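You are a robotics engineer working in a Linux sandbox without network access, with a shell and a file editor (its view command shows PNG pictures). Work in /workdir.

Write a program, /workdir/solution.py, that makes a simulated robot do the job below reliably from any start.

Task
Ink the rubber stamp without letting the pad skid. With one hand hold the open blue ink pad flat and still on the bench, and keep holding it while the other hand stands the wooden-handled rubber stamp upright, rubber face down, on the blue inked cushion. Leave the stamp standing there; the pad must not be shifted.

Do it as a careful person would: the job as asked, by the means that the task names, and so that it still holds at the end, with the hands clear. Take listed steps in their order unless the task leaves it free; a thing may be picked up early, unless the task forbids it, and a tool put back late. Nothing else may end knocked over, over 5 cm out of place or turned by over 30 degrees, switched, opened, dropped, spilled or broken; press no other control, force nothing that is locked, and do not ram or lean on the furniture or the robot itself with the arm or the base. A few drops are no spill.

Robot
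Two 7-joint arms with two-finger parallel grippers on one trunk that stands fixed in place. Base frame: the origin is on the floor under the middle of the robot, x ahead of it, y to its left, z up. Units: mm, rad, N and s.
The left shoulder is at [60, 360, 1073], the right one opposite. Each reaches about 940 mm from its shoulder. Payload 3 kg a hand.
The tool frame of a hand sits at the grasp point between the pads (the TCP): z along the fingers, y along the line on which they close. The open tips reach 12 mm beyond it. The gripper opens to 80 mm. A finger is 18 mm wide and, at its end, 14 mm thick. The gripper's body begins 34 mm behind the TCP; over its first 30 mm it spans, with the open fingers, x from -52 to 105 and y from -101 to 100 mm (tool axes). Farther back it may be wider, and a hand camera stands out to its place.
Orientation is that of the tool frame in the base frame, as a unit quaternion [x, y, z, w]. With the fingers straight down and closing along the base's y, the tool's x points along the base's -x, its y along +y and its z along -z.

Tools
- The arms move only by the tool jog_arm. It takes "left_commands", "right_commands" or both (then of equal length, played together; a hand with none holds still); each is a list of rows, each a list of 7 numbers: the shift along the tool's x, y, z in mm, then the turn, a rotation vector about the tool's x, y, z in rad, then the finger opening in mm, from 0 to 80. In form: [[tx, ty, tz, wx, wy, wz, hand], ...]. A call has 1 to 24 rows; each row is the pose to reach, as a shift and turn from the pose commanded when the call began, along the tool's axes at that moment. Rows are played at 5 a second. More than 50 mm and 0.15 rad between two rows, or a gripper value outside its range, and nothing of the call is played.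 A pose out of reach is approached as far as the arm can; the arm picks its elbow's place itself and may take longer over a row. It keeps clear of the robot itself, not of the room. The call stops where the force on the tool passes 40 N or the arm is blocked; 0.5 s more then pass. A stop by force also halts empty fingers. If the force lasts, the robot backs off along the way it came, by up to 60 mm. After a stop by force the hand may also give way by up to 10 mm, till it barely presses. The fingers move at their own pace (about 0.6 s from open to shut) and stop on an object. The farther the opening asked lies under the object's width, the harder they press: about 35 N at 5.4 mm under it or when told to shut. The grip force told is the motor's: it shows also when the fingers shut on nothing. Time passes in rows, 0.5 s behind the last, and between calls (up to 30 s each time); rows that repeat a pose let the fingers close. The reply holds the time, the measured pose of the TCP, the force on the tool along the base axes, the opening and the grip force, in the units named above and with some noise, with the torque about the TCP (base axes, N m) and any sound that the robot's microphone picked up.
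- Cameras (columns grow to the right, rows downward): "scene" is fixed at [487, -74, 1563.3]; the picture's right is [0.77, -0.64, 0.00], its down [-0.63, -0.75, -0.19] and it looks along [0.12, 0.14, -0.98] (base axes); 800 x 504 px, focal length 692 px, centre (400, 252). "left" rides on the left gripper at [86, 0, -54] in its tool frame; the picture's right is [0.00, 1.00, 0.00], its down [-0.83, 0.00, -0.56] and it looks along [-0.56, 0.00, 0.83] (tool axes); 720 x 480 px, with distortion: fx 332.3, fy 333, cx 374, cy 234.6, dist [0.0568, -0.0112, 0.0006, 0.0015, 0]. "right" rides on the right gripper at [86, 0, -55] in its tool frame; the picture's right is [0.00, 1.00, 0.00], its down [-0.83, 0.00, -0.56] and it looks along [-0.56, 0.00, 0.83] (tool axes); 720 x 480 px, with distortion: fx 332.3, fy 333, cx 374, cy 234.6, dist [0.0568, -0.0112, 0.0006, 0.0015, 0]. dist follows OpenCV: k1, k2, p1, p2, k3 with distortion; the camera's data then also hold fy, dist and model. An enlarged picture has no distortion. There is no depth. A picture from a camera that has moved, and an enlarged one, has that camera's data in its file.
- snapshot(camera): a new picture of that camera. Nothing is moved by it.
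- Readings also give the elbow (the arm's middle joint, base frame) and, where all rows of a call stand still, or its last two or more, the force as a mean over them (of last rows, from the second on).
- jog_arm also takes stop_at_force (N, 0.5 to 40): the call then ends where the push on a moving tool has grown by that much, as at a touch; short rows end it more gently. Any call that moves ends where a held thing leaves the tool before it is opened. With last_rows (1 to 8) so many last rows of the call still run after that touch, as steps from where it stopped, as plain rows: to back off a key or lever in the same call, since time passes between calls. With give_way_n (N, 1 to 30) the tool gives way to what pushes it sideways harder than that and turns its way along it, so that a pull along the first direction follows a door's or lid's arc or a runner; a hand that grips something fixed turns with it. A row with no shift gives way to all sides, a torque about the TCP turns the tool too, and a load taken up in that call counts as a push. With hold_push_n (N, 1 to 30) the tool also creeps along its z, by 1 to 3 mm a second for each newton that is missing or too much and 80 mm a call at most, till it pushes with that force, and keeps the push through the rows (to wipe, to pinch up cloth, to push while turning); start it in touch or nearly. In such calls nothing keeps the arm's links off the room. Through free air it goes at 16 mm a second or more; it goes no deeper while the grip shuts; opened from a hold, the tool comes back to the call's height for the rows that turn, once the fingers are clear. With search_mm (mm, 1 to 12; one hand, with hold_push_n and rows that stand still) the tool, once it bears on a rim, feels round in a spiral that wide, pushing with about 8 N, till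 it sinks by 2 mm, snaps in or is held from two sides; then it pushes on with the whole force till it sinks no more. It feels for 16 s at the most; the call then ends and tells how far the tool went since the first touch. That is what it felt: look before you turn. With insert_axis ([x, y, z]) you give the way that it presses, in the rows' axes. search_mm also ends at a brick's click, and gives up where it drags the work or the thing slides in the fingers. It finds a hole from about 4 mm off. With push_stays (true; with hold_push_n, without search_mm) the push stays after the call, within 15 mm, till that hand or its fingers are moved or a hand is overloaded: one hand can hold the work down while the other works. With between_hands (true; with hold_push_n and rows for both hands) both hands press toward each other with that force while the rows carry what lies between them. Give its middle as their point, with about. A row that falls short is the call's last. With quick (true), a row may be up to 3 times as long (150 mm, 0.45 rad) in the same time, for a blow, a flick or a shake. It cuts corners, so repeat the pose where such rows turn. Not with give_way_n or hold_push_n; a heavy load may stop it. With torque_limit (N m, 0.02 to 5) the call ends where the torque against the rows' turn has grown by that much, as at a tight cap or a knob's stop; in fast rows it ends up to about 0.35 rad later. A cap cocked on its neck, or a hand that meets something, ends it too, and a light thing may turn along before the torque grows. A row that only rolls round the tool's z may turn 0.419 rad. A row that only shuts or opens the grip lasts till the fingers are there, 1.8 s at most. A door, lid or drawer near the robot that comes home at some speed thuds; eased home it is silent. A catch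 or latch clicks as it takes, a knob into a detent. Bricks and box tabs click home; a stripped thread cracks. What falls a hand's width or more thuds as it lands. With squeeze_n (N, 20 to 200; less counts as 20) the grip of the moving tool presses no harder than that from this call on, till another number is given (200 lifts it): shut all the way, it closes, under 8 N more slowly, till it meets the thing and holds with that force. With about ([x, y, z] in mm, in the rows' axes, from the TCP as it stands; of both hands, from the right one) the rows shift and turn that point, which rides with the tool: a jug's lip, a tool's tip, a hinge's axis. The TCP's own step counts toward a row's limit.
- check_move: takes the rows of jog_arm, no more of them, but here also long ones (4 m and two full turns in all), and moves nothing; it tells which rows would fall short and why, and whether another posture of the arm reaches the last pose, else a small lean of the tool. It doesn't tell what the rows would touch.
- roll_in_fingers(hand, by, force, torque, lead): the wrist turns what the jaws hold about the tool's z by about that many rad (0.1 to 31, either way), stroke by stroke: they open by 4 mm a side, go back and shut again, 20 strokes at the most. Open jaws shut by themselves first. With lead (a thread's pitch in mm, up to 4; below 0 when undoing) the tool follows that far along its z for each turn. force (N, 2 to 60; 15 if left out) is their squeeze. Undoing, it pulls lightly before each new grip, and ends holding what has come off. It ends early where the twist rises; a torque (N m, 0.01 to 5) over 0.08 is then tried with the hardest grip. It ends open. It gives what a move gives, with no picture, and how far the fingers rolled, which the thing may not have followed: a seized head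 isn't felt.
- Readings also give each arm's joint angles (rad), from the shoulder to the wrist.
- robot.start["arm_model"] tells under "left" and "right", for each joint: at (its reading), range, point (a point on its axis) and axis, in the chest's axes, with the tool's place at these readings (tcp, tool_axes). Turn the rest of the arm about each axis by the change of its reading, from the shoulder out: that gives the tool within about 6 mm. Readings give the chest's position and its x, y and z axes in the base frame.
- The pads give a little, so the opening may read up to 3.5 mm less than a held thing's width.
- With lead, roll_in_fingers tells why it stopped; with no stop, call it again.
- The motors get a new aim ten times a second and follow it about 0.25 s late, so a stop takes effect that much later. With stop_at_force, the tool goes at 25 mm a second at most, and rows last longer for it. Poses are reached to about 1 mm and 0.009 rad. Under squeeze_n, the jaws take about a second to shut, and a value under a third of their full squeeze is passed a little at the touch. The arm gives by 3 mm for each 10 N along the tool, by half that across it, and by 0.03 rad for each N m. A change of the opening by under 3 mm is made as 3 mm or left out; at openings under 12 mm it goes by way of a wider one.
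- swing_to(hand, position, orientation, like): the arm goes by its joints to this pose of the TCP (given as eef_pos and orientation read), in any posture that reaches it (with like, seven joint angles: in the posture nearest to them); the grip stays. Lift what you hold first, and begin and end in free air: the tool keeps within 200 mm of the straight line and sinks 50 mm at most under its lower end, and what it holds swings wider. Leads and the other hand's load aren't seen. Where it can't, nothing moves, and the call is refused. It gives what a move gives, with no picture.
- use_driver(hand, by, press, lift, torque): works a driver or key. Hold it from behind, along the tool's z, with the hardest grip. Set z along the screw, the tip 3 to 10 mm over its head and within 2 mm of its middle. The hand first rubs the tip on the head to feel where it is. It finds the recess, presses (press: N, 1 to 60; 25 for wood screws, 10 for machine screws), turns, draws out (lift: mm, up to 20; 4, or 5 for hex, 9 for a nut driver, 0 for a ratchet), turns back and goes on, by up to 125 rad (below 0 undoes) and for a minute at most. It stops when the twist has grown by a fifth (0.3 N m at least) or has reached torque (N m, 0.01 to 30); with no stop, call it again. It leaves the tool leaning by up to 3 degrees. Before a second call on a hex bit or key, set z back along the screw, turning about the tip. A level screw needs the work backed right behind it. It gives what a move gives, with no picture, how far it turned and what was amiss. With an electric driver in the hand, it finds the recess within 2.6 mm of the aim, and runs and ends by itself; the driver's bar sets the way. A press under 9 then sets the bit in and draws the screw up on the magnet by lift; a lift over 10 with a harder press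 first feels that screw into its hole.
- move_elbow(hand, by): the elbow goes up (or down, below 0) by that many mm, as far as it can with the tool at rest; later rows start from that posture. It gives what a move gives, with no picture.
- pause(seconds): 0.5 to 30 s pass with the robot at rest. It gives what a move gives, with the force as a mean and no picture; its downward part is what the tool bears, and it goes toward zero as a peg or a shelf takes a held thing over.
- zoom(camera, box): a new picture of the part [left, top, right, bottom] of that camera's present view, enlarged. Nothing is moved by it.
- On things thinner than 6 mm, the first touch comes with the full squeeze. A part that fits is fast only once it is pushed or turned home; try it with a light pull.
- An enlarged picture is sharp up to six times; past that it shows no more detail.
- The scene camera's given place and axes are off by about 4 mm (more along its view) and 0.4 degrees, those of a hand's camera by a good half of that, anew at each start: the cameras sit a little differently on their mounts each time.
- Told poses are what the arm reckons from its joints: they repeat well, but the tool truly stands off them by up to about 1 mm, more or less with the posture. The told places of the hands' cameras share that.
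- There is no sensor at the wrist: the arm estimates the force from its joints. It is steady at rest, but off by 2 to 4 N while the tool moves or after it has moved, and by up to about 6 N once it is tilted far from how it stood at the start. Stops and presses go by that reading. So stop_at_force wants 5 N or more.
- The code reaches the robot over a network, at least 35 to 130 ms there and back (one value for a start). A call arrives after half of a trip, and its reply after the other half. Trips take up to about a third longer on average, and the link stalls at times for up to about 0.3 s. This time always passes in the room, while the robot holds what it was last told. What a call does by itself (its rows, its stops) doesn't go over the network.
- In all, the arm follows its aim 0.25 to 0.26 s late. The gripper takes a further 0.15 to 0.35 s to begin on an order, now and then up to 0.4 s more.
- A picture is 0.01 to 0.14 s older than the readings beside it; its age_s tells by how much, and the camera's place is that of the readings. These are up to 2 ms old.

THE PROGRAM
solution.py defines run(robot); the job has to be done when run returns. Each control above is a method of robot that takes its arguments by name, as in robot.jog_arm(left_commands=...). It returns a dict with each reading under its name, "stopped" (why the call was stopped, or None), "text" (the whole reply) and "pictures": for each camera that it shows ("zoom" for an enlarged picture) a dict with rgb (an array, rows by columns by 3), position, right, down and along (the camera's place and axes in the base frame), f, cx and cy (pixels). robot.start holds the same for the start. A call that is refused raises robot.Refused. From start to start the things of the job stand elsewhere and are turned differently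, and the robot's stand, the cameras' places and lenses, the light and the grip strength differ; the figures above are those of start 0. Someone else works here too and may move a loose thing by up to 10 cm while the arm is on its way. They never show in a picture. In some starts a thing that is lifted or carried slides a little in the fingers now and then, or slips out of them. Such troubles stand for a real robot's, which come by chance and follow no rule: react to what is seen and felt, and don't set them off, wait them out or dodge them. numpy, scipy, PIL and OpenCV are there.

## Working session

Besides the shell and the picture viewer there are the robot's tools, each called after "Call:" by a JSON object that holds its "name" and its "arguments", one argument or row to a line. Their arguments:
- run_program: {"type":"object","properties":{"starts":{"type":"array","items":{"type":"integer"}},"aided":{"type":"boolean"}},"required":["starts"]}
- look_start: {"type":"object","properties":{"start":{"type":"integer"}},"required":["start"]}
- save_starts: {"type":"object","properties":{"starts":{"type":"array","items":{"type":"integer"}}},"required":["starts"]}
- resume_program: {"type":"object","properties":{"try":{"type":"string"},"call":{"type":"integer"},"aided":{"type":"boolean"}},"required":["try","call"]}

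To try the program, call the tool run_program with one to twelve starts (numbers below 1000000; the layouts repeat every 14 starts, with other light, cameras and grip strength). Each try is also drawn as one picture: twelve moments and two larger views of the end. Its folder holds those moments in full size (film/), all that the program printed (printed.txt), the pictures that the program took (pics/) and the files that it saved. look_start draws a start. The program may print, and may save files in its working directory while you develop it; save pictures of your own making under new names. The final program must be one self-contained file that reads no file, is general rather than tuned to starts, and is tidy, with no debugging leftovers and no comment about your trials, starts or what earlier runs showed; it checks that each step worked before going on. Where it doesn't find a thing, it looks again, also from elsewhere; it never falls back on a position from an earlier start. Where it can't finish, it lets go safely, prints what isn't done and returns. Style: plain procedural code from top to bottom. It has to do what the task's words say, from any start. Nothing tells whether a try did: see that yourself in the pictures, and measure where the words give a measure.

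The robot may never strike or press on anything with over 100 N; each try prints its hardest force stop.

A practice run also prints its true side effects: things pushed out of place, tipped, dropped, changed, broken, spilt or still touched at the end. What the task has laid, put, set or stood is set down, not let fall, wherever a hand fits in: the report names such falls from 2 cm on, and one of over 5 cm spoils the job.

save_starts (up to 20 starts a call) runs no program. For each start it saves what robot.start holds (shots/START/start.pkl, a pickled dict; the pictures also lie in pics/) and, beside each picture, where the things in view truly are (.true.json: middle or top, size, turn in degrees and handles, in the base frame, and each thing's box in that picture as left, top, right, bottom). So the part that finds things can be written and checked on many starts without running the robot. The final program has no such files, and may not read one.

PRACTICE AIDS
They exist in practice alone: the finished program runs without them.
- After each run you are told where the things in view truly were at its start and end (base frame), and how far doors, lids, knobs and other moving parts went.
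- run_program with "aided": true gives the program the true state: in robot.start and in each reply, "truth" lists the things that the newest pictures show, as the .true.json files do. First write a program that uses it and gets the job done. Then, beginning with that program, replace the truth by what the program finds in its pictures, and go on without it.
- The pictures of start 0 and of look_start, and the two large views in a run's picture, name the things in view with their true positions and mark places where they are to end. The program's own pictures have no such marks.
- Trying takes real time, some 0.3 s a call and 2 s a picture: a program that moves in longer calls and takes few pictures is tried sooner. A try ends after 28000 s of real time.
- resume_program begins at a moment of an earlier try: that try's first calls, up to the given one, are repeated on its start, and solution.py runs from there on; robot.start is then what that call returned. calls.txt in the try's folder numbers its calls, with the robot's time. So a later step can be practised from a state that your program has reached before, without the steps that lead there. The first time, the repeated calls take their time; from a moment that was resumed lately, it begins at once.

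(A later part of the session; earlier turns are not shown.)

```bash
cd /workdir; ls runs | tail -15; cat runs/047_start153/log.txt | head -150; ls runs/047_start153
```

```text
045_start157
045_start158
045_start159
047_start126
047_start128
047_start133
047_start136
047_start138
047_start139
047_start142
047_start145
047_start151
047_start152
047_start153
047_start34
    fit01  blue [736.1 -70.5 722.3] yaw 34 tilt 0.0 c 0.93 moved [-1.5 -0.4  3.5] sight 0.92 err [ 1.1 -2.5  2.3] yaw 0.2
    fit02  blue [736.  -68.5 713.9] yaw 35 tilt 0.0 c 0.94 moved [-0.8  0.5  0.8] sight 0.68 err [ 1.  -0.5 -6.1] yaw 1.1
    fit03  blue [736.1 -66.5 710.7] yaw 34 tilt 0.0 c 0.94 moved [-1.1 -1.4  1.8] sight 0.68 err [ 1.1  1.5 -9.3] yaw 0.2
[1] check: every row is in reach
STATE pad [736. -70. 714.] 34 stamp [727. 105. 714.] tilt 0 carrier None
PLAN right cost 60 pick [87. 20.  0.] set [109.  20.   0.] hold [-41.  15.   0.] [32. 89. 17.] goal [ 0.  0. 14.] aside [  60. -104.    0.] bench 713.9
[2] 32.5 l n9 [429.7 450.2 1049.9] F[1.2 0.0 0.2] w80.1 g0.2 q[0.0 -0.5 -0.2 2.6 -0.1 1.0 -0.1]    
[3] 36.9 r n18 [726.3 88.6 834.3] F[0.2 1.1 -0.9] w80.1 g0.0 q[0.3 1.1 0.4 1.1 -0.1 0.8 -1.0]    
    fit04 right wood [724.3 104.7 715.9] yaw 10 tilt 0.0 c 0.95 moved [-3.  -0.8  2. ] err [-0.7  0.7 -4.1] yaw -1 true tilt 0
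[5] 40.3 r n6 [723.7 104.0 776.9] F[-0.7 1.3 0.9] w80.1 g0.1 q[0.3 1.2 0.4 1.0 -0.1 0.7 -1.0] {'stop_at_force': 9}   
    fit05 right wood [724.4 105.3 714.4] yaw 10 tilt 0.0 c 0.90 moved [ 0.1  0.6 -1.6] err [-0.6  1.3 -5.6] yaw -1 true tilt 0
[7] 41.7 r n1 [724.8 104.5 775.4] F[1.2 0.9 0.0] w80.1 g0.2 q[0.3 1.2 0.4 1.0 -0.1 0.7 -1.0] {'stop_at_force': 9}   
[8] 43.7 r n3 [724.7 104.4 775.3] F[1.1 1.0 0.1] w30.0 g26.8 q[0.3 1.2 0.4 1.0 -0.1 0.7 -1.0]    
[9] 45.1 r n4 [724.6 103.9 808.0] F[-0.3 0.1 0.3] w30.0 g26.4 q[0.3 1.1 0.4 1.1 -0.1 0.8 -1.0]    
[10] 49.0 r n13 [796.4 -173.7 809.4] F[0.5 0.4 -1.0] w30.0 g26.5 q[-0.1 1.1 0.5 1.1 -0.1 1.1 -1.7]    
[11] 52.9 l n16 [712.7 20.5 857.4] F[-0.2 -1.5 -1.2] w80.1 g0.1 q[0.4 0.7 0.1 1.6 -0.0 0.5 -0.3]    
    fit06 left blue [736.6 -69.5 714.6] yaw 35 tilt 0.0 c 0.96 moved [0.5 1.  0.3] sight 0.65 err [ 1.6 -1.5 -5.4] yaw 1.0
[13] 54.5 l n3 [712.2 22.4 777.1] F[0.0 -1.0 -0.2] w80.1 g0.1 q[0.4 0.9 0.1 1.6 -0.0 0.4 -0.2]    
    fit07 scene blue [739.1 -71.5 715. ] yaw 35 tilt 0.0 c -0.07 moved [ 2.4 -1.9  0.6] sight 0.92 err [-41.9 -88.5  -5. ] yaw -1.5
[17] 57.0 l n6 [711.8 22.5 900.6] F[0.9 -0.1 -2.4] w80.1 g0.0 q[0.4 0.6 0.1 1.7 0.0 0.6 -0.3]    
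[18] 60.6 l n15 [430.6 449.3 1052.5] F[1.5 -1.1 -0.8] w80.1 g0.1 q[0.0 -0.5 -0.2 2.6 -0.1 1.0 -0.1]    
Setback: the pad isn't where it was
    fit08 scene blue [784.6  14.8 718.3] yaw 35 tilt 0.0 c 0.93 moved [-1.9 -0.8  3.9] sight 0.89 err [ 3.6 -2.2 -1.7] yaw -0.6
    fit09 left blue [781.6  16.4 714.7] yaw 36 tilt 0.0 c 0.90 moved [ 0.  -0.3  0.4] sight 0.52 err [ 0.6 -0.6 -5.3] yaw 0.3
[22] check: every row is in reach
STATE pad [785.  15. 714.] 35 stamp [ 795. -174.  748.] tilt 0 carrier right
PLAN right cost 59 pick [109.  20.   0.] set [95. 20.  0.] hold [-55.  24.   0.] [ 0. 91. 18.] goal [-10.   0.  14.] aside [  -0. -170.    0.] bench 714.4
[23] 85.0 r n2 [776.9 -162.2 808.6] F[1.0 1.9 -0.5] w0.0 g19.9 q[-0.1 1.0 0.5 1.4 -0.0 0.8 -1.5]  stopped in row 2 (right hand): the held thing left the tool; the commanded   
Setback: the stamp isn't between the fingers
[24] 87.6 r n6 [777.4 -162.8 932.8] F[1.3 1.1 0.7] w0.0 g20.4 q[-0.2 0.8 0.5 1.4 -0.0 1.0 -1.5]    
[25] 91.8 r n17 [428.7 -449.7 1049.9] F[0.3 0.4 -1.1] w79.8 g0.0 q[-0.5 -0.5 0.2 2.6 0.1 1.0 -0.3]    
    fit10 scene blue [784.6  14.8 718.6] yaw 35 tilt 0.0 c 0.93 moved [-2.  -0.7  4.2] sight 0.89 err [ 3.6 -2.2 -1.4] yaw -0.7
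    fit11 left blue [780.8  16.5 714.9] yaw 36 tilt 0.0 c 0.91 moved [-0.6  0.1  0.5] sight 0.52 err [-0.2 -0.5 -5.1] yaw 0.3
    fit12 right blue [779.3  15.4 714.4] yaw 35 tilt 0.0 c 0.92 moved [0.  0.2 0. ] sight 0.51 err [-1.7 -1.6 -5.6] yaw -0.7
[29] 97.0 l n7 [519.3 219.5 1050.6] F[1.1 1.3 -1.1] w80.1 g0.1 q[0.2 -0.2 0.1 2.3 0.0 1.0 0.3]    
[30] 99.8 r n7 [520.5 -220.4 1051.1] F[0.7 0.2 0.3] w79.8 g0.0 q[-0.4 -0.2 0.6 2.3 0.2 1.0 0.2]    
    fit13 scene blue [784.6  14.8 718.6] yaw 35 tilt 0.0 c 0.93 moved [-2.  -0.7  4.2] sight 0.89 err [ 3.6 -2.2 -1.4] yaw -0.7
    fit14 left blue [780.8  16.5 714.9] yaw 36 tilt 0.0 c 0.91 moved [-0.6  0.1  0.5] sight 0.52 err [-0.2 -0.5 -5.1] yaw 0.3
    fit15 right blue [779.3  15.4 714.4] yaw 35 tilt 0.0 c 0.92 moved [0.  0.2 0. ] sight 0.51 err [-1.7 -1.6 -5.6] yaw -0.7
    fit16 left blue [780.8  17.5 715. ] yaw 36 tilt 0.0 c 0.93 moved [-0.6  0.2  0.7] sight 0.68 err [-0.2  0.5 -5. ] yaw -0.2
    fit17 right blue [778.5  16.5 714.7] yaw 36 tilt 0.0 c 0.93 moved [-0.2  0.1  0.4] sight 0.67 err [-2.5 -0.5 -5.3] yaw -0.5
[33] check: every row is in reach
STATE pad [785.  15. 714.] 35 stamp [ 796. -195.  730.] tilt 90 carrier None
PLAN restand right cost 185 pick [131.  10.  -5.] set [105. -80. -20.] at [ 780. -150.  714.]
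[34] 132.2 l n7 [430.2 451.2 1050.0] F[1.2 -0.5 -0.6] w80.1 g0.0 q[-0.0 -0.5 -0.2 2.6 -0.1 1.0 -0.1]    
[35] 137.7 r n24 [837.4 -245.2 793.4] F[0.9 0.8 -0.6] w79.8 g0.0 q[-0.2 1.3 0.6 0.8 -0.5 1.2 -2.0]    
    fit18 right wood [ 794.8 -194.9  733.2] yaw 43 tilt 90.0 c 0.94 moved [-1.4  0.2  2.8] err [-0.5 -0.3 -2.8] yaw -1 true tilt 89
[37] 140.8 r n7 [836.1 -239.8 752.4] F[0.4 0.6 1.8] w79.8 g0.5 q[-0.1 1.4 0.6 0.8 -0.5 1.1 -2.1] {'stop_at_force': 9} stopped in row 7 (right hand): the force on the tool changed by as much as   
Setback: the right hand didn't get where it should (stopped in row 7 (right hand): the force on the tool changed by as much as was asked; the commanded pose now lies on the row's line, as far along as the tool got)
[38] 142.6 r n6 [835.9 -240.4 876.5] F[-0.1 0.3 -0.4] w79.8 g0.1 q[-0.2 1.2 0.7 0.9 -0.4 1.2 -2.0]    
[39] 147.6 r n22 [429.9 -449.3 1051.0] F[0.0 0.8 0.5] w79.8 g0.0 q[-0.8 -0.6 0.5 2.6 0.3 1.1 -0.5]    
[40] 149.3 r n0 [430.0 -451.0 1050.2] F[0.0 0.5 -0.6] w79.8 g0.1 q[-0.2 -0.5 0.0 2.6 -0.0 1.0 -0.2] {'hand': 'right'}   
    fit19 scene blue [785.   14.8 717.6] yaw 35 tilt 0.0 c 0.92 moved [-1.5 -0.8  3.2] sight 0.89 err [ 4.  -2.2 -2.4] yaw -0.5
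    fit20 left blue [781.   16.3 714.4] yaw 36 tilt 0.0 c 0.91 moved [0. 0. 0.] sight 0.52 err [-0.  -0.7 -5.6] yaw 0.1
    fit21 right blue [779.1  14.3 714.5] yaw 35 tilt 0.0 c 0.92 moved [0.1 0.3 0.1] sight 0.51 err [-1.9 -2.7 -5.5] yaw -0.8
[44] 154.8 l n7 [519.9 221.0 1050.2] F[-0.4 -0.6 -0.1] w80.1 g0.1 q[0.2 -0.2 0.1 2.3 0.0 1.0 0.3]    
[45] 156.8 r n7 [520.3 -219.3 1050.8] F[-1.1 -0.2 0.3] w79.8 g0.1 q[-0.0 -0.2 0.3 2.3 0.1 1.0 0.2]    
    fit22 scene blue [785.   14.8 717.6] yaw 35 tilt 0.0 c 0.92 moved [-1.5 -0.8  3.2] sight 0.89 err [ 4.  -2.2 -2.4] yaw -0.5
    fit23 left blue [781.   16.3 714.4] yaw 36 tilt 0.0 c 0.91 moved [0. 0. 0.] sight 0.52 err [-0.  -0.7 -5.6] yaw 0.1
    fit24 right blue [779.1  14.3 714.5] yaw 35 tilt 0.0 c 0.92 moved [0.1 0.3 0.1] sight 0.51 err [-1.9 -2.7 -5.5] yaw -0.8
    fit25 left blue [781.7  17.5 714.6] yaw 36 tilt 0.0 c 0.93 moved [-0.1  0.1  0.2] sight 0.68 err [ 0.7  0.5 -5.4] yaw 0.1
    fit26 right blue [778.   15.7 714.4] yaw 35 tilt 0.0 c 0.93 moved [ 0.  -0.   0.1] sight 0.67 err [-3.  -1.3 -5.6] yaw -0.6
[48] check: every row is in reach
STATE pad [785.  15. 714.] 35 stamp [ 797. -194.  730.] tilt 90 carrier None
PLAN restand right cost 321 pick [130.  10.  -5.] set [25. 10. -5.] at [ 900. -120.  730.]
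[49] 189.9 l n7 [431.5 448.9 1050.7] F[0.9 0.2 -1.5] w80.1 g0.0 q[-0.0 -0.5 -0.2 2.6 -0.1 1.0 -0.1]    
[50] 195.4 r n24 [839.5 -245.2 794.7] F[0.6 0.8 -0.2] w79.8 g0.0 q[-0.1 1.3 0.4 0.8 -0.3 1.1 -2.1]    
    fit27 right wood [ 795.  -194.6  733.2] yaw 43 tilt 90.0 c 0.94 moved [-2.4 -0.1  2.9] err [-0.4 -0.1 -2.8] yaw -1 true tilt 89
[52] 198.4 r n7 [835.9 -240.0 752.2] F[1.0 0.0 1.5] w79.8 g0.2 q[-0.1 1.3 0.4 0.8 -0.3 1.1 -2.1] {'stop_at_force': 9} stopped in row 6 (right hand): the force on the tool changed by as much as   
Setback: the right hand didn't get where it should (stopped in row 6 (right hand): the force on the tool changed by as much as was asked; the commanded pose now lies on the row's line, as far along as the tool got)
[53] 201.0 r n6 [836.8 -239.4 877.2] F[-0.6 0.6 0.5] w79.8 g0.1 q[-0.1 1.1 0.5 0.9 -0.2 1.2 -2.1]    
[54] 206.0 r n22 [430.5 -451.0 1050.9] F[1.6 0.7 0.1] w79.8 g0.1 q[-0.5 -0.5 0.2 2.6 0.1 1.0 -0.4]    
    fit28 scene blue [784.2  14.5 719.2] yaw 35 tilt 0.0 c 0.93 moved [-2.3 -1.2  4.9] sight 0.89 err [ 3.2 -2.5 -0.8] yaw -0.7
    fit29 left blue [782.8  15.3 713.9] yaw 36 tilt 0.0 c 0.91 moved [ 0.5 -0.5 -0.4] sight 0.52 err [ 1.8 -1.7 -6.1] yaw -0.4
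    fit30 right blue [779.2  15.1 714.5] yaw 35 tilt 0.0 c 0.92 moved [0.1 0.3 0.1] sight 0.51 err [-1.8 -1.9 -5.5] yaw -0.5
[58] 210.9 l n7 [519.6 219.5 1049.8] F[0.9 1.2 0.9] w80.1 g0.0 q[0.2 -0.2 0.1 2.3 0.0 1.0 0.3]    
[59] 212.9 r n7 [520.7 -219.3 1051.1] F[1.0 -0.7 -0.3] w79.8 g0.0 q[-0.3 -0.2 0.6 2.3 0.1 1.0 0.2]    
    fit31 scene blue [784.2  14.5 719.2] yaw 35 tilt 0.0 c 0.93 moved [-2.3 -1.2  4.9] sight 0.89 err [ 3.2 -2.5 -0.8] yaw -0.7
    fit32 left blue [782.8  15.3 713.9] yaw 36 tilt 0.0 c 0.91 moved [ 0.5 -0.5 -0.4] sight 0.52 err [ 1.8 -1.7 -6.1] yaw -0.4
    fit33 right blue [779.2  15.1 714.5] yaw 35 tilt 0.0 c 0.92 moved [0.1 0.3 0.1] sight 0.51 err [-1.8 -1.9 -5.5] yaw -0.5
    fit34 left blue [781.1  17.1 714.5] yaw 36 tilt 0.0 c 0.93 moved [-0.3  0.   0.1] sight 0.68 err [ 0.1  0.1 -5.5] yaw 0.1
    fit35 right blue [778.3  16.1 714.7] yaw 35 tilt 0.0 c 0.93 moved [-0.3 -0.2  0.3] sight 0.67 err [-2.7 -0.9 -5.3] yaw -0.5
STATE pad [784.  14. 714.] 35 stamp [ 796. -194.  730.] tilt 90 carrier None
PLAN none
[62] 245.2 r n7 [428.3 -450.5 1048.3] F[0.3 0.9 0.4] w79.8 g0.2 q[-0.5 -0.5 0.2 2.6 0.1 1.0 -0.4]    
[63] 247.2 l n7 [429.7 450.4 1049.4] F[2.3 -1.1 -1.2] w80.1 g0.0 q[-0.0 -0.5 -0.2 2.6 -0.1 1.0 -0.2]    
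Setback: there is no way for both hands to work at the pad, as things lie
    fit36 scene blue [785.   14.9 717.7] yaw 35 tilt 0.0 c 0.92 moved [-1.6 -0.7  3.4] sight 0.89 err [ 4.  -2.1 -2.3] yaw -0.5
    fit37 left blue [781.6  16.  713.9] yaw 37 tilt 0.0 c 0.90 moved [ 0.5 -0.6 -0.4] sight 0.52 err [ 0.6 -1.  -6.1] yaw 0.5
    fit38 right blue [779.2  15.4 714.4] yaw 35 tilt 0.0 c 0.92 moved [-0.1  0.2  0. ] sight 0.51 err [-1.8 -1.6 -5.6] yaw -0.7
[67] 252.0 l n7 [521.2 219.6 1049.1] F[0.9 0.8 0.5] w80.1 g0.0 q[0.2 -0.2 0.1 2.3 0.0 1.0 0.3]    
[68] 254.8 r n7 [520.0 -221.0 1049.2] F[-0.1 -0.2 -0.7] w79.8 g0.1 q[-0.3 -0.2 0.6 2.3 0.1 1.0 0.2]    
    fit39 scene blue [785.   14.9 717.7] yaw 35 tilt 0.0 c 0.92 moved [-1.6 -0.7  3.4] sight 0.89 err [ 4.  -2.1 -2.3] yaw -0.5
    fit40 left blue [781.6  16.  713.9] yaw 37 tilt 0.0 c 0.90 moved [ 0.5 -0.6 -0.4] sight 0.52 err [ 0.6 -1.  -6.1] yaw 0.5
    fit41 right blue [779.2  15.4 714.4] yaw 35 tilt 0.0 c 0.92 moved [-0.1  0.2  0. ] sight 0.51 err [-1.8 -1.6 -5.6] yaw -0.7
    fit42 left blue [781.   17.2 714.7] yaw 36 tilt 0.0 c 0.93 moved [-0.4  0.2  0.3] sight 0.68 err [ 0.   0.2 -5.3] yaw -0.1
    fit43 right blue [778.   16.3 714.6] yaw 35 tilt 0.0 c 0.93 moved [-0.1 -0.1  0.2] sight 0.67 err [-3.  -0.7 -5.4] yaw -0.6
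STATE pad [785.  15. 714.] 35 stamp [ 792. -192.  730.] tilt 90 carrier None
PLAN none
[71] 287.8 r n7 [430.0 -449.1 1050.1] F[-0.2 0.9 -0.4] w79.8 g0.2 q[-0.5 -0.5 0.2 2.6 0.1 1.0 -0.3]    
[72] 289.8 l n7 [428.6 450.0 1050.7] F[1.6 -0.1 0.7] w80.1 g0.1 q[-0.0 -0.5 -0.2 2.6 -0.1 1.0 -0.2]    
Setback: there is no way for both hands to work at the pad, as things lie
    fit44 scene blue [784.9  14.8 717.8] yaw 35 tilt 0.0 c 0.92 moved [-1.6 -0.8  3.4] sight 0.89 err [ 3.9 -2.2 -2.2] yaw -0.7
    fit45 left blue [781.7  16.2 714.2] yaw 36 tilt 0.0 c 0.91 moved [ 0.2 -0.1 -0.2] sight 0.52 err [ 0.7 -0.8 -5.8] yaw -0.3
    fit46 right blue [779.7  15.9 714.1] yaw 35 tilt 0.0 c 0.92 moved [ 0.2  0.5 -0.2] sight 0.51 err [-1.3 -1.1 -5.9] yaw -0.8
[76] 295.9 l n7 [522.1 221.2 1049.0] F[0.3 -0.4 -1.0] w80.1 g0.0 q[0.2 -0.2 0.1 2.3 0.0 1.0 0.3]    
[77] 298.6 r n7 [519.0 -221.2 1051.9] F[1.0 0.9 0.8] w79.8 g0.0 q[-0.3 -0.2 0.6 2.3 0.2 1.0 0.2]    
    fit47 scene blue [784.9  14.8 717.8] yaw 35 tilt 0.0 c 0.92 moved [-1.6 -0.8  3.4] sight 0.89 err [ 3.9 -2.2 -2.2] yaw -0.7
    fit48 left blue [781.7  16.2 714.2] yaw 36 tilt 0.0 c 0.91 moved [ 0.2 -0.1 -0.2] sight 0.52 err [ 0.7 -0.8 -5.8] yaw -0.3
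    fit49 right blue [779.7  15.9 714.1] yaw 35 tilt 0.0 c 0.92 moved [ 0.2  0.5 -0.2] sight 0.51 err [-1.3 -1.1 -5.9] yaw -0.8
    fit50 left blue [780.9  17.3 714.8] yaw 36 tilt 0.0 c 0.93 moved [-0.6  0.2  0.4] sight 0.68 err [-0.1  0.3 -5.2] yaw -0.1
    fit51 right blue [777.8  16.3 714.8] yaw 35 tilt 0.0 c 0.93 moved [-0.3 -0.2  0.4] sight 0.67 err [-3.2 -0.7 -5.2] yaw -0.6
STATE pad [785.  15. 714.] 35 stamp [ 792. -192.  730.] tilt 90 carrier None
PLAN none
[80] 331.6 r n7 [431.7 -448.6 1049.9] F[-0.1 1.2 0.2] w79.8 g0.1 q[-0.5 -0.5 0.2 2.6 0.1 1.0 -0.3]    
[81] 334.4 l n7 [429.7 449.1 1049.8] F[0.3 -0.8 0.3] w80.1 g0.1 q[-0.0 -0.5 -0.2 2.6 -0.1 1.0 -0.1]    
Setback: there is no way for both hands to work at the pad, as things lie
    fit52 scene blue [785.2  15.  717.2] yaw 35 tilt 0.0 c 0.92 moved [-1.4 -0.5  2.9] sight 0.89 err [ 4.2 -2.  -2.8] yaw -0.8
    fit53 left blue [782.   16.3 713.9] yaw 35 tilt 0.0 c 0.91 moved [ 1.  -0.6 -0.4] sight 0.52 err [ 1.  -0.7 -6.1] yaw -0.6
    fit54 right blue [779.5  15.9 714.2] yaw 35 tilt 0.0 c 0.92 moved [-0.1  0.3 -0.2] sight 0.51 err [-1.5 -1.1 -5.8] yaw -1.0
[85] 339.3 l n7 [520.6 219.5 1049.6] F[0.2 1.8 -1.1] w80.1 g0.1 q[0.2 -0.2 0.1 2.3 0.0 1.0 0.3]    
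[86] 342.1 r n7 [519.2 -221.0 1048.9] F[0.3 1.0 -0.8] w79.8 g0.0 q[-0.3 -0.2 0.6 2.3 0.1 1.0 0.2]    
    fit55 scene blue [785.2  15.  717.2] yaw 35 tilt 0.0 c 0.92 moved [-1.4 -0.5  2.9] sight 0.89 err [ 4.2 -2.  -2.8] yaw -0.8
    fit56 left blue [782.   16.3 713.9] yaw 35 tilt 0.0 c 0.91 moved [ 1.  -0.6 -0.4] sight 0.52 err [ 1.  -0.7 -6.1] yaw -0.6
    fit57 right blue [779.5  15.9 714.2] yaw 35 tilt 0.0 c 0.92 moved [-0.1  0.3 -0.2] sight 0.51 err [-1.5 -1.1 -5.8] yaw -1.0
    fit58 left blue [781.2  17.3 714.6] yaw 36 tilt 0.0 c 0.93 moved [-0.2  0.2  0.2] sight 0.68 err [ 0.2  0.3 -5.4] yaw -0.2
    fit59 right blue [778.   16.3 714.6] yaw 35 tilt 0.0 c 0.93 moved [-0.2 -0.2  0.2] sight 0.67 err [-3.  -0.7 -5.4] yaw -0.5
STATE pad [785.  15. 714.] 35 stamp [ 796. -195.  730.] tilt 90 carrier None
PLAN none
[89] 374.4 l n7 [429.6 449.9 1050.9] F[0.7 -2.1 0.2] w80.1 g0.2 q[-0.0 -0.5 -0.2 2.6 -0.1 1.0 -0.2]    
[90] 377.1 r n7 [430.1 -449.0 1049.1] F[-0.2 0.1 0.1] w79.8 g0.1 q[-0.5 -0.5 0.2 2.6 0.1 1.0 -0.3]    
Setback: there is no way for both hands to work at the pad, as things lie
    fit60 scene blue [785.   14.9 717.7] yaw 35 tilt 0.0 c 0.92 moved [-1.6 -0.6  3.3] sight 0.89 err [ 4.  -2.1 -2.3] yaw -0.7
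    fit61 left blue [781.7  15.8 713.9] yaw 36 tilt 0.0 c 0.91 moved [ 0.1 -0.5 -0.5] sight 0.52 err [ 0.7 -1.2 -6.1] yaw 0.1
    fit62 right blue [779.4  15.  714.4] yaw 35 tilt 0.0 c 0.92 moved [0.3 0.  0.1] sight 0.51 err [-1.6 -2.  -5.6] yaw -0.8
[94] 383.1 l n7 [520.2 219.2 1049.4] F[0.5 0.9 1.2] w80.1 g0.1 q[0.2 -0.2 0.1 2.3 0.0 1.0 0.3]    
[95] 385.1 r n7 [520.3 -219.5 1050.5] F[-0.2 1.1 0.5] w79.8 g0.2 q[-0.4 -0.2 0.6 2.3 0.1 1.0 0.2]    
    fit63 scene blue [785.   14.9 717.7] yaw 35 tilt 0.0 c 0.92 moved [-1.6 -0.6  3.3] sight 0.89 err [ 4.  -2.1 -2.3] yaw -0.7
    fit64 left blue [781.7  15.8 713.9] yaw 36 tilt 0.0 c 0.91 moved [ 0.1 -0.5 -0.5] sight 0.52 err [ 0.7 -1.2 -6.1] yaw 0.1
    fit65 right blue [779.4  15.  714.4] yaw 35 tilt 0.0 c 0.92 moved [0.3 0.  0.1] sight 0.51 err [-1.6 -2.  -5.6] yaw -0.8
    fit66 left blue [781.2  17.5 714.7] yaw 36 tilt 0.0 c 0.93 moved [-0.3  0.1  0.3] sight 0.68 err [ 0.2  0.5 -5.3] yaw 0.0
    fit67 right blue [778.9  16.8 714.4] yaw 36 tilt 0.0 c 0.93 moved [0.2 0.1 0. ] sight 0.67 err [-2.1 -0.2 -5.6] yaw -0.5
STATE pad [785.  15. 714.] 35 stamp [ 791. -193.  730.] tilt 90 carrier None
PLAN none
[98] 417.4 r n7 [429.9 -450.7 1049.0] F[0.0 0.1 -0.5] w79.8 g0.0 q[-0.5 -0.5 0.2 2.6 0.1 1.0 -0.4]    
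[99] 419.4 l n7 [430.3 450.4 1050.2] F[1.2 -0.5 1.2] w80.1 g0.1 q[-0.0 -0.5 -0.2 2.6 -0.1 1.0 -0.2]    
Setback: there is no way for both hands to work at the pad, as things lie
    fit68 scene blue [785.   14.7 717.9] yaw 35 tilt 0.0 c 0.92 moved [-1.6 -0.9  3.6] sight 0.89 err [ 4.  -2.3 -2.1] yaw -0.6
    fit69 left blue [781.6  15.6 714.3] yaw 35 tilt 0.0 c 0.91 moved [ 0.5 -0.8 -0.1] sight 0.52 err [ 0.6 -1.4 -5.7] yaw -1.0
    fit70 right blue [779.7  15.7 714. ] yaw 35 tilt 0.0 c 0.92 moved [ 0.6  0.4 -0.4] sight 0.51 err [-1.3 -1.3 -6. ] yaw -0.6
calls.txt
film
film.png
fit01.jpg
fit02.jpg
fit03.jpg
fit04.jpg
fit05.jpg
fit06.jpg
fit07.jpg
fit08.jpg
fit09.jpg
fit10.jpg
fit100.jpg
fit101.jpg
fit102.jpg
fit103.jpg
fit104.jpg
fit105.jpg
fit106.jpg
fit107.jpg
fit108.jpg
fit109.jpg
fit11.jpg
fit110.jpg
fit111.jpg
fit112.jpg
fit113.jpg
fit114.jpg
fit115.jpg
fit116.jpg
fit117.jpg
fit118.jpg
fit119.jpg
fit12.jpg
fit120.jpg
fit121.jpg
fit122.jpg
fit123.jpg
fit124.jpg
fit125.jpg
fit126.jpg
fit127.jpg
fit128.jpg
fit129.jpg
fit13.jpg
fit130.jpg
fit131.jpg
fit132.jpg
fit133.jpg
fit134.jpg
fit135.jpg
fit136.jpg
fit137.jpg
fit138.jpg
fit139.jpg
fit14.jpg
fit140.jpg
fit141.jpg
fit142.jpg
fit143.jpg
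fit144.jpg
fit145.jpg
fit146.jpg
fit147.jpg
fit148.jpg
fit149.jpg
fit15.jpg
fit150.jpg
fit151.jpg
fit152.jpg
fit153.jpg
fit154.jpg
fit155.jpg
fit156.jpg
fit157.jpg
fit158.jpg
fit159.jpg
fit16.jpg
fit160.jpg
fit161.jpg
fit162.jpg
fit163.jpg
fit164.jpg
fit165.jpg
fit166.jpg
fit167.jpg
fit168.jpg
fit169.jpg
fit17.jpg
fit170.jpg
fit171.jpg
fit172.jpg
fit173.jpg
fit174.jpg
fit175.jpg
fit176.jpg
fit177.jpg
fit178.jpg
fit179.jpg
fit18.jpg
fit180.jpg
fit181.jpg
fit182.jpg
fit183.jpg
fit184.jpg
fit185.jpg
fit186.jpg
fit187.jpg
fit19.jpg
fit20.jpg
fit21.jpg
fit22.jpg
fit23.jpg
fit24.jpg
fit25.jpg
fit26.jpg
fit27.jpg
fit28.jpg
fit29.jpg
fit30.jpg
fit31.jpg
fit32.jpg
fit33.jpg
fit34.jpg
fit35.jpg
fit36.jpg
fit37.jpg
fit38.jpg
fit39.jpg
fit40.jpg
fit41.jpg
fit42.jpg
fit43.jpg
fit44.jpg
fit45.jpg
fit46.jpg
fit47.jpg
fit48.jpg
fit49.jpg
fit50.jpg
fit51.jpg
fit52.jpg
fit53.jpg
fit54.jpg
fit55.jpg
fit56.jpg
fit57.jpg
fit58.jpg
fit59.jpg
fit60.jpg
fit61.jpg
fit62.jpg
fit63.jpg
fit64.jpg
fit65.jpg
fit66.jpg
fit67.jpg
fit68.jpg
fit69.jpg
fit70.jpg
fit71.jpg
fit72.jpg
fit73.jpg
fit74.jpg
fit75.jpg
fit76.jpg
fit77.jpg
fit78.jpg
fit79.jpg
fit80.jpg
fit81.jpg
fit82.jpg
fit83.jpg
fit84.jpg
fit85.jpg
fit86.jpg
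fit87.jpg
fit88.jpg
fit89.jpg
fit90.jpg
fit91.jpg
fit92.jpg
fit93.jpg
fit94.jpg
fit95.jpg
fit96.jpg
fit97.jpg
fit98.jpg
fit99.jpg
log.txt
map01.png
map02.png
map03.png
map04.png
map05.png
map06.png
map07.png
map08.png
map09.png
map10.png
map11.png
map12.png
map13.png
map14.png
map15.png
map16.png
map17.png
map18.png
map19.png
map20.png
map21.png
map22.png
map23.png
map24.png
pics
printed.txt
solution.py
```

```bash
cd /workdir; cat dev/p3_plan.py
```

```text
# ---------------------------------------------------------------- planning

CARRY_HEIGHT = 33.0
TRAVEL_HEIGHT = 125.0
RELEASE_OPENING = 56.0
HOLD_FORCE = 8
MAX_COST = 420.0
PARK = {"left": (np.array([430.0, 450.0, 1050.0]), FINGERS_DOWN),
        "right": (np.array([430.0, -450.0, 1050.0]), FINGERS_DOWN)}
HAND_CORNERS = np.array([[x, y * side, z] for side in (-1, 1) for x, y, z in
                         [(20, 101, -34), (-20, 101, -34), (-52, 21, -44), (100, 14, -48), (114, 14, -67)]], float)

# All grasps of the knob that are considered, as poses of the tool in the stamp's frame.
GRASP_YAWS, GRASP_LEANS, GRASP_ROLLS = combinations(
    CIRCLE, np.radians([-115, -90, -80, -68, -45, -35, -22, -10, 0, 10, 20, 30, 38, 45, 50]), np.radians([-20, 0, 20]))
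GRASP_ROTS = tool_rot(GRASP_YAWS, GRASP_LEANS, GRASP_ROLLS)
GRASP_PLACES = KNOB - 4 * UP - 3 * np.cos(GRASP_LEANS)[:, None] * GRASP_ROTS[:, :, 2]

# Where the pad can be held down (x, y, z, cost): on its open lid or, if need be, on an end of its tray.
HOLD_SPOTS = ([(x, LID_MIDDLE + y, LID_FLOOR, 0.1 * np.hypot(x, y)) for x in (-33, 0, 33) for y in (-13, 0, 14)]
              + [(x, y, CUSHION_TOP + 1, 70) for x in (-43, 43) for y in (-20, 0, 20)])


def other(hand):
    return HANDS[hand == "left"]


def tool_pose(job, hand):
    return np.array(job["now"][hand + "_eef_pos"]), Rotation.from_quat(job["now"][hand + "_orientation"]).as_matrix()


def park_joints(arm):
    return solve_arm(arm, *(part[None] for part in PARK[arm["hand"]]))[0]


def judge(job, hand, positions, rots, opening):
    """The cost of each tool pose (reach, limits, other things, the bench, blocked poses) and the arm's balls there."""
    joints, cost = solve_arm(job["arms"][hand], positions, rots)
    balls = arm_balls(job["arms"][hand], joints, opening)
    room = (job["clutter"].query(balls[..., :3], distance_upper_bound=110)[0] - balls[..., 3]).min(1)
    corners = positions[:, None] + HAND_CORNERS @ rots.transpose(0, 2, 1)
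    lows = np.hstack([corners[..., 2] - 10 * over_pad(job["pad"], corners, 5),
                      np.where(balls[..., 3] > 45, balls[..., 2] - balls[..., 3] - 10, np.inf)])
    tips = positions[:, 2] + 12 * rots[:, 2, 2] - (opening / 2 + 7) * np.abs(rots[:, 2, 1])
    clearance = np.minimum(lows.min(1), tips + 12) - job["bench"]
    cost += (25 - room).clip(0) + 4 * (5 - room).clip(0) + 5 * (15 - clearance).clip(0)
    for position, rot in job["blocked"][hand]:
        cost += 100 * ((np.linalg.norm(positions - position, axis=1) < 30) & (np.sum(rots * rot, (1, 2)) > 2.9))
    return np.where(clearance < 8, np.inf, cost), balls


def judge_way(job, hand, poses, opening):
    legs = [between(hand, a, b, np.linspace(0, 1, 7)) for a, b in zip(poses, poses[1:])]
    cost, balls = judge(job, hand, *map(np.concatenate, zip(*legs)), opening)
    return cost.max(), balls


def gap_cost(gap):
    return (35 - gap).clip(0) + 4 * (18 - gap).clip(0) + 200 * (5 - gap).clip(0)


def trail_cost(job, places):
    """The cost of carrying the stamp to places.

    A short way is best, off the pad, other things and the bench's edge, and where a fallen stamp stays in reach.
    """
    start = np.append(job["stamp"][0][:2], job["bench"])
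    trail = np.linspace(start + CARRY_HEIGHT * UP, places, 12)
    reach = np.min([np.linalg.norm(places[..., :2] - arm["point"][1, :2], axis=-1) for arm in job["arms"].values()], 0)
    return (0.04 * np.linalg.norm(places - start, axis=-1) + 30 * over_pad(job["pad"], trail, 20).mean(0)
            + 2 * (45 - job["clutter"].query(trail)[0].min(0)).clip(0)
            + 0.5 * (110 - grid_value(job["inside"], places)).clip(0) + 0.15 * (reach - 720).clip(0))


def cheapest(options):
    return sorted((option for option in options if option["cost"] < MAX_COST), key=lambda option: option["cost"])


def approach(pick):
    return [shifted(pick, TRAVEL_HEIGHT * UP), shifted(pick, 18 * UP - 45 * pick[1][:, 2])]


def lifted(stamp, grasp):
    """The tool's pose with the stamp lifted; a lying stamp goes higher, so that its block can swing down."""
    return shifted(compose(stamp, grasp), CARRY_HEIGHT * (1 + 0.4 * np.sin(tilt_of(stamp[1]))) * UP)


def carry_start(job, grasp):
    return tool_pose(job, job["carrier"]) if job["carrier"] else lifted(job["stamp"], grasp)


def untipped(hand, start, end, share):
    """The tool's pose after that share of the way and the turn from start to end, but as high and tipped as before."""
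    positions, rots = between(hand, start, level_with(end, start), [share])
    return positions[0], tool_rot(tool_angles(hand, rots[0])[0], *tool_angles(hand, start[1])[1:])


def leaving(pose, aside):
    """The way of the open hand off the knob, and then out from beside the other hand."""
    backed = shifted(pose, -42 * pose[1][:, 2])
    return [backed, shifted(backed, 0.3 * aside + 25 * UP), shifted(backed, aside + 70 * UP)]


def judge_picks(job, hand):
    """The cost of each grasp of the stamp where it is; of a stamp in the hand, only its present grasp counts."""
    if job["carrier"]:
        likeness = np.sum(GRASP_ROTS * job["grasp"][1], (1, 2))
        return np.where((likeness >= max(likeness.max(), 1 + 2 * np.cos(0.15))) & (hand == job["carrier"]), 0, np.inf)
    rots = job["stamp"][1] @ GRASP_ROTS
    cost = judge(job, hand, to_base(job["stamp"], GRASP_PLACES), rots, 80)[0]
    cost[np.abs(rots[:, 2, 1]) > 0.36] = np.inf
    return cost + 2 * np.abs(tool_angles(hand, rots)[0])


def judge_fetch(job, hand, grasp):
    """The cost of the hand's way to the stamp, with the other hand parked."""
    if job["carrier"]:
        return 0.0
    pick = compose(job["stamp"], grasp)
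    cost, balls = judge_way(job, hand, [tool_pose(job, hand), *approach(pick), pick], 80)
    return 0.5 * cost + gap_cost(gaps(job["parked"][other(hand)], balls).min() - 10)


def list_grasps(job, hand, pick_costs):
    """Ways to take the stamp by its knob and stand it on the cushion, the cheapest first."""
    pad, options = job["pad"], []
    pick_yaws, set_yaws = (tool_angles(hand, pose[1] @ GRASP_ROTS)[0] for pose in (job["stamp"], pad))
    for along in (-10, 0, 10):
        middle = np.array([along, 0, CUSHION_TOP])
        set_costs, balls = judge(job, hand, to_base(pad, middle + GRASP_PLACES), pad[1] @ GRASP_ROTS, RELEASE_OPENING)
        set_costs += 25 * GRASP_LEANS ** 2 + 200 * GRASP_ROLLS ** 2 + 0.8 * abs(along)
        for i in np.flatnonzero(set_costs < MAX_COST):
            twists = GRASP_YAWS[i] - GRASP_YAWS
            askew = np.abs(np.sin(twists))
            costs = pick_costs + 4 * np.abs(pick_yaws - set_yaws[i]) + 70 * askew
            costs[(askew > 0.3) | (GRASP_LEANS != GRASP_LEANS[i]) | (GRASP_ROLLS != GRASP_ROLLS[i])] = np.inf
            k = costs.argmin()
            options.append(dict(cost=costs[k] + set_costs[i], grasp=(GRASP_PLACES[k], GRASP_ROTS[k]),
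                                goal=(middle, turn("z", twists[k])), balls=balls[i]))
    return cheapest(options)


def list_holds(job, hand):
    """Ways to press the shut fingertips on the pad, the cheapest first."""
    pad = job["pad"]
    spots, yaws, leans, rolls = combinations(
        HOLD_SPOTS, CIRCLE, np.radians([-45, -40, -30, -15, 2, 15, 24, 28]), np.radians([-12, 0, 12]))
    rots = tool_rot(yaws, leans, rolls)
    places = spots[:, :3] + np.outer(np.abs(rots[:, 2, :2]) @ [7, 12], UP) - 12 * rots[:, :, 2]
    costs, balls = judge(job, hand, to_base(pad, places), pad[1] @ rots, 0)
    costs += spots[:, 3] + 25 * leans ** 2 + 300 * rolls ** 2 + 2 * np.abs(tool_angles(hand, pad[1] @ rots)[0])
    costs += 8 * (8 - grid_value(job["inside"], to_base(pad, spots[:, :3]))).clip(0)
    return cheapest(dict(cost=costs[i], hold=(places[i], rots[i]), balls=balls[i]) for i in range(len(costs)))


def pair_costs(job, grasps, holds):
    """The cost of each grasp with each hold, by the room that the holding hand leaves to the stamp and its hand."""
    hold_balls = np.array([hold["balls"] for hold in holds])
    stamps = np.vstack([stamp_balls(compose(job["pad"], grasp["goal"])) for grasp in grasps])
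    room = np.minimum(gaps([grasp["balls"] for grasp in grasps], hold_balls), gaps(stamps, hold_balls) + 6)
    return gap_cost(room) + np.add.outer([grasp["cost"] for grasp in grasps], [hold["cost"] for hold in holds])


def list_pairs(job, stamper, pick_costs):
    """Grasps and holds that fit side by side at the pad: the best of a sample, bettered by turns."""
    grasps = list_grasps(job, stamper, pick_costs)[:1200]
    holds = list_holds(job, other(stamper))[:3000] if grasps else []
    if not holds:
        return []
    some_grasps, some_holds = grasps[::1 + len(grasps) // 150], holds[::1 + len(holds) // 350]
    seeds, pairs = [some_grasps[i] for i in np.argsort(pair_costs(job, some_grasps, some_holds).min(1))[:8]], {}
    for _ in range(2):
        partners = np.unique(pair_costs(job, seeds, holds).argmin(1))
        costs = pair_costs(job, grasps, [holds[j] for j in partners])
        for column, j in enumerate(partners):
            for i in np.argsort(costs[:, column])[:3]:
                pairs[i, j] = dict(grasps[i], cost=costs[i, column], hold=holds[j]["hold"],
                                   stamper=stamper, holder=other(stamper))
        seeds = [grasps[i] for i in np.unique(costs.argmin(0))]
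    return list(pairs.values())


def add_ways(job, plan):
    """Choose where the stamp waits beside the pad while the other hand comes, and add the cost of all ways."""
    stamper, holder, pad = plan["stamper"], plan["holder"], job["pad"]
    hold, goal = compose(pad, plan["hold"]), compose(pad, plan["goal"])
    start, down = carry_start(job, plan["grasp"]), compose(goal, plan["grasp"])
    over = shifted(down, (CARRY_HEIGHT - CUSHION_TOP) * UP)
    come_cost, come = judge_way(job, holder, [PARK[holder], shifted(hold, TRAVEL_HEIGHT * UP), hold], 0)
    common = plan["cost"] + 0.5 * come_cost + judge_fetch(job, stamper, plan["grasp"])
    best = dict(plan, cost=np.inf)
    for angle, distance in zip(*combinations(CIRCLE[::2], (120, 170))):
        aside = distance * np.array([np.cos(angle), np.sin(angle), 0])
        foot = goal[0] + aside
        if over_pad(pad, foot, 45) or grid_value(job["inside"], foot) < 40 or common > MAX_COST:
            continue
        carry_cost, carry = judge_way(job, stamper, [start, shifted(over, aside), over], KNOB_WIDTH)
        leave_cost, leave = judge_way(job, stamper, [down, *leaving(down, aside), PARK[stamper]], RELEASE_OPENING)
        passing = min(gaps(come[-1:], carry[7:]).min(), gaps(come[-1:], leave).min(),
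                      gaps(stamp_balls((np.linspace(foot, goal[0], 7)[:, None], goal[1])), come[-1:]).min() + 6)
        cost = (common + 0.5 * max(carry_cost, leave_cost) + trail_cost(job, foot) + 0.04 * distance
                + gap_cost(min(gaps(carry[7:8], come).min(), gaps(job["parked"][holder], carry).min()) - 10)
                + 0.5 * gap_cost(passing))
        if cost < best["cost"]:
            best = dict(plan, cost=cost, aside=aside)
    return best


def list_plans(job):
    plans = []
    for pair in cheapest(pair for hand in HANDS for pair in list_pairs(job, hand, judge_picks(job, hand)))[:25]:
        if len(plans) >= 5 and pair["cost"] + 15 > min(plan["cost"] for plan in plans):
            break
        plans.append(add_ways(job, pair))
    return cheapest(plans)


def list_picks(job, rot):
    """The best grasps of each hand, as (cost, hand, grasp), for a stamp that is to be put down turned by rot."""
    if job["carrier"]:
        return [(0.0, job["carrier"], job["grasp"])]
    slants = 25 * np.arccos(-(rot @ GRASP_ROTS)[:, 2, 2].clip(-1, 1)) ** 2 + 200 * GRASP_ROLLS ** 2
    costs = {hand: judge_picks(job, hand) + slants for hand in HANDS}
    return [(costs[hand][k], hand, (GRASP_PLACES[k], GRASP_ROTS[k]))
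            for hand in HANDS for k in np.argsort(costs[hand])[:16] if costs[hand][k] < MAX_COST]


def judge_carry(job, hand, start, end, share):
    """The cost of a way on which the stamp is tipped after that share of it; the later, the easier for the wrist."""
    cost, balls = judge_way(job, hand, [start, untipped(hand, start, end, share), end], KNOB_WIDTH)
    return 0.5 * min(cost, MAX_COST) + gap_cost(gaps(job["parked"][other(hand)], balls).min() - 10) + 30 * (1 - share)


def list_moves(job, rest, wanted):
    """Ways to put the stamp on bare bench, away from tall things, where the wanted pair's grasp can be taken next.

    rest is the stamp's pose there, but for its place and its yaw.
    """
    spots = grid([job["bench"] + rest[0][2]])[::6, ::6, 0][job["bare"][::6, ::6] > 48 + 2 * rest[0][2]]
    spots, turns = combinations(spots[~over_pad(job["pad"], spots, 70 + 2 * rest[0][2])],
                                turn("z", CIRCLE[:, None]) @ rest[1])
    if not len(spots):
        return []

    def judge_spots(hand, grasp):
        return judge(job, hand, spots + turns @ grasp[0], turns @ grasp[1], 80)[0]

    spot_costs = trail_cost(job, spots) + 0.04 * np.linalg.norm(spots - job["pad"][0], axis=1)
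    spot_costs += 0.6 * (170 - job["clutter"].query(spots * [1, 1, 0] + (job["bench"] + 230) * UP)[0]).clip(0)
    if wanted:
        spot_costs += judge_spots(wanted["stamper"], wanted["grasp"]).clip(0, 150)
    spots, turns, spot_costs = (values[np.argsort(spot_costs)[:500]] for values in (spots, turns, spot_costs))
    options = []
    for pick_cost, hand, grasp in list_picks(job, rest[1]):
        start = carry_start(job, grasp)
        costs = spot_costs + judge_spots(hand, grasp)
        costs += 4 * np.abs(tool_angles(hand, turns @ grasp[1])[0] - tool_angles(hand, start[1])[0])
        goal = spots[costs.argmin()], turns[costs.argmin()]
        carry_cost, share = min((judge_carry(job, hand, start, lifted(goal, grasp), share), share)
                                for share in (0, 0.5, 1))
        options.append(dict(cost=pick_cost + costs.min() + judge_fetch(job, hand, grasp) + carry_cost,
                            stamper=hand, grasp=grasp, goal=goal, tip_from=share))
    return cheapest(options)


def list_restands(job, wanted):
    """Ways to stand the stamp on the bench and, in case it lies too badly for that, to turn it round first."""
    stands = list_moves(job, (np.zeros(3), np.eye(3)), wanted)[:8]
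    if job["carrier"] or tilt_of(job["stamp"][1]) < 1:
        return stands
    k = np.argmin((job["stamp"][1] @ GRASP_ROTS)[:, 2, 2] + (GRASP_LEANS < np.radians(-70)))
    lying, next_grasp = shifted(job["stamp"], -job["bench"] * UP), (GRASP_PLACES[k], GRASP_ROTS[k])
    turns = cheapest(option for hand in HANDS
                     for option in list_moves(job, lying, dict(stamper=hand, grasp=next_grasp)))[:8]
    return stands + turns if stands and (stands[0]["cost"] < 200 or job["restands"]) else turns + stands
```

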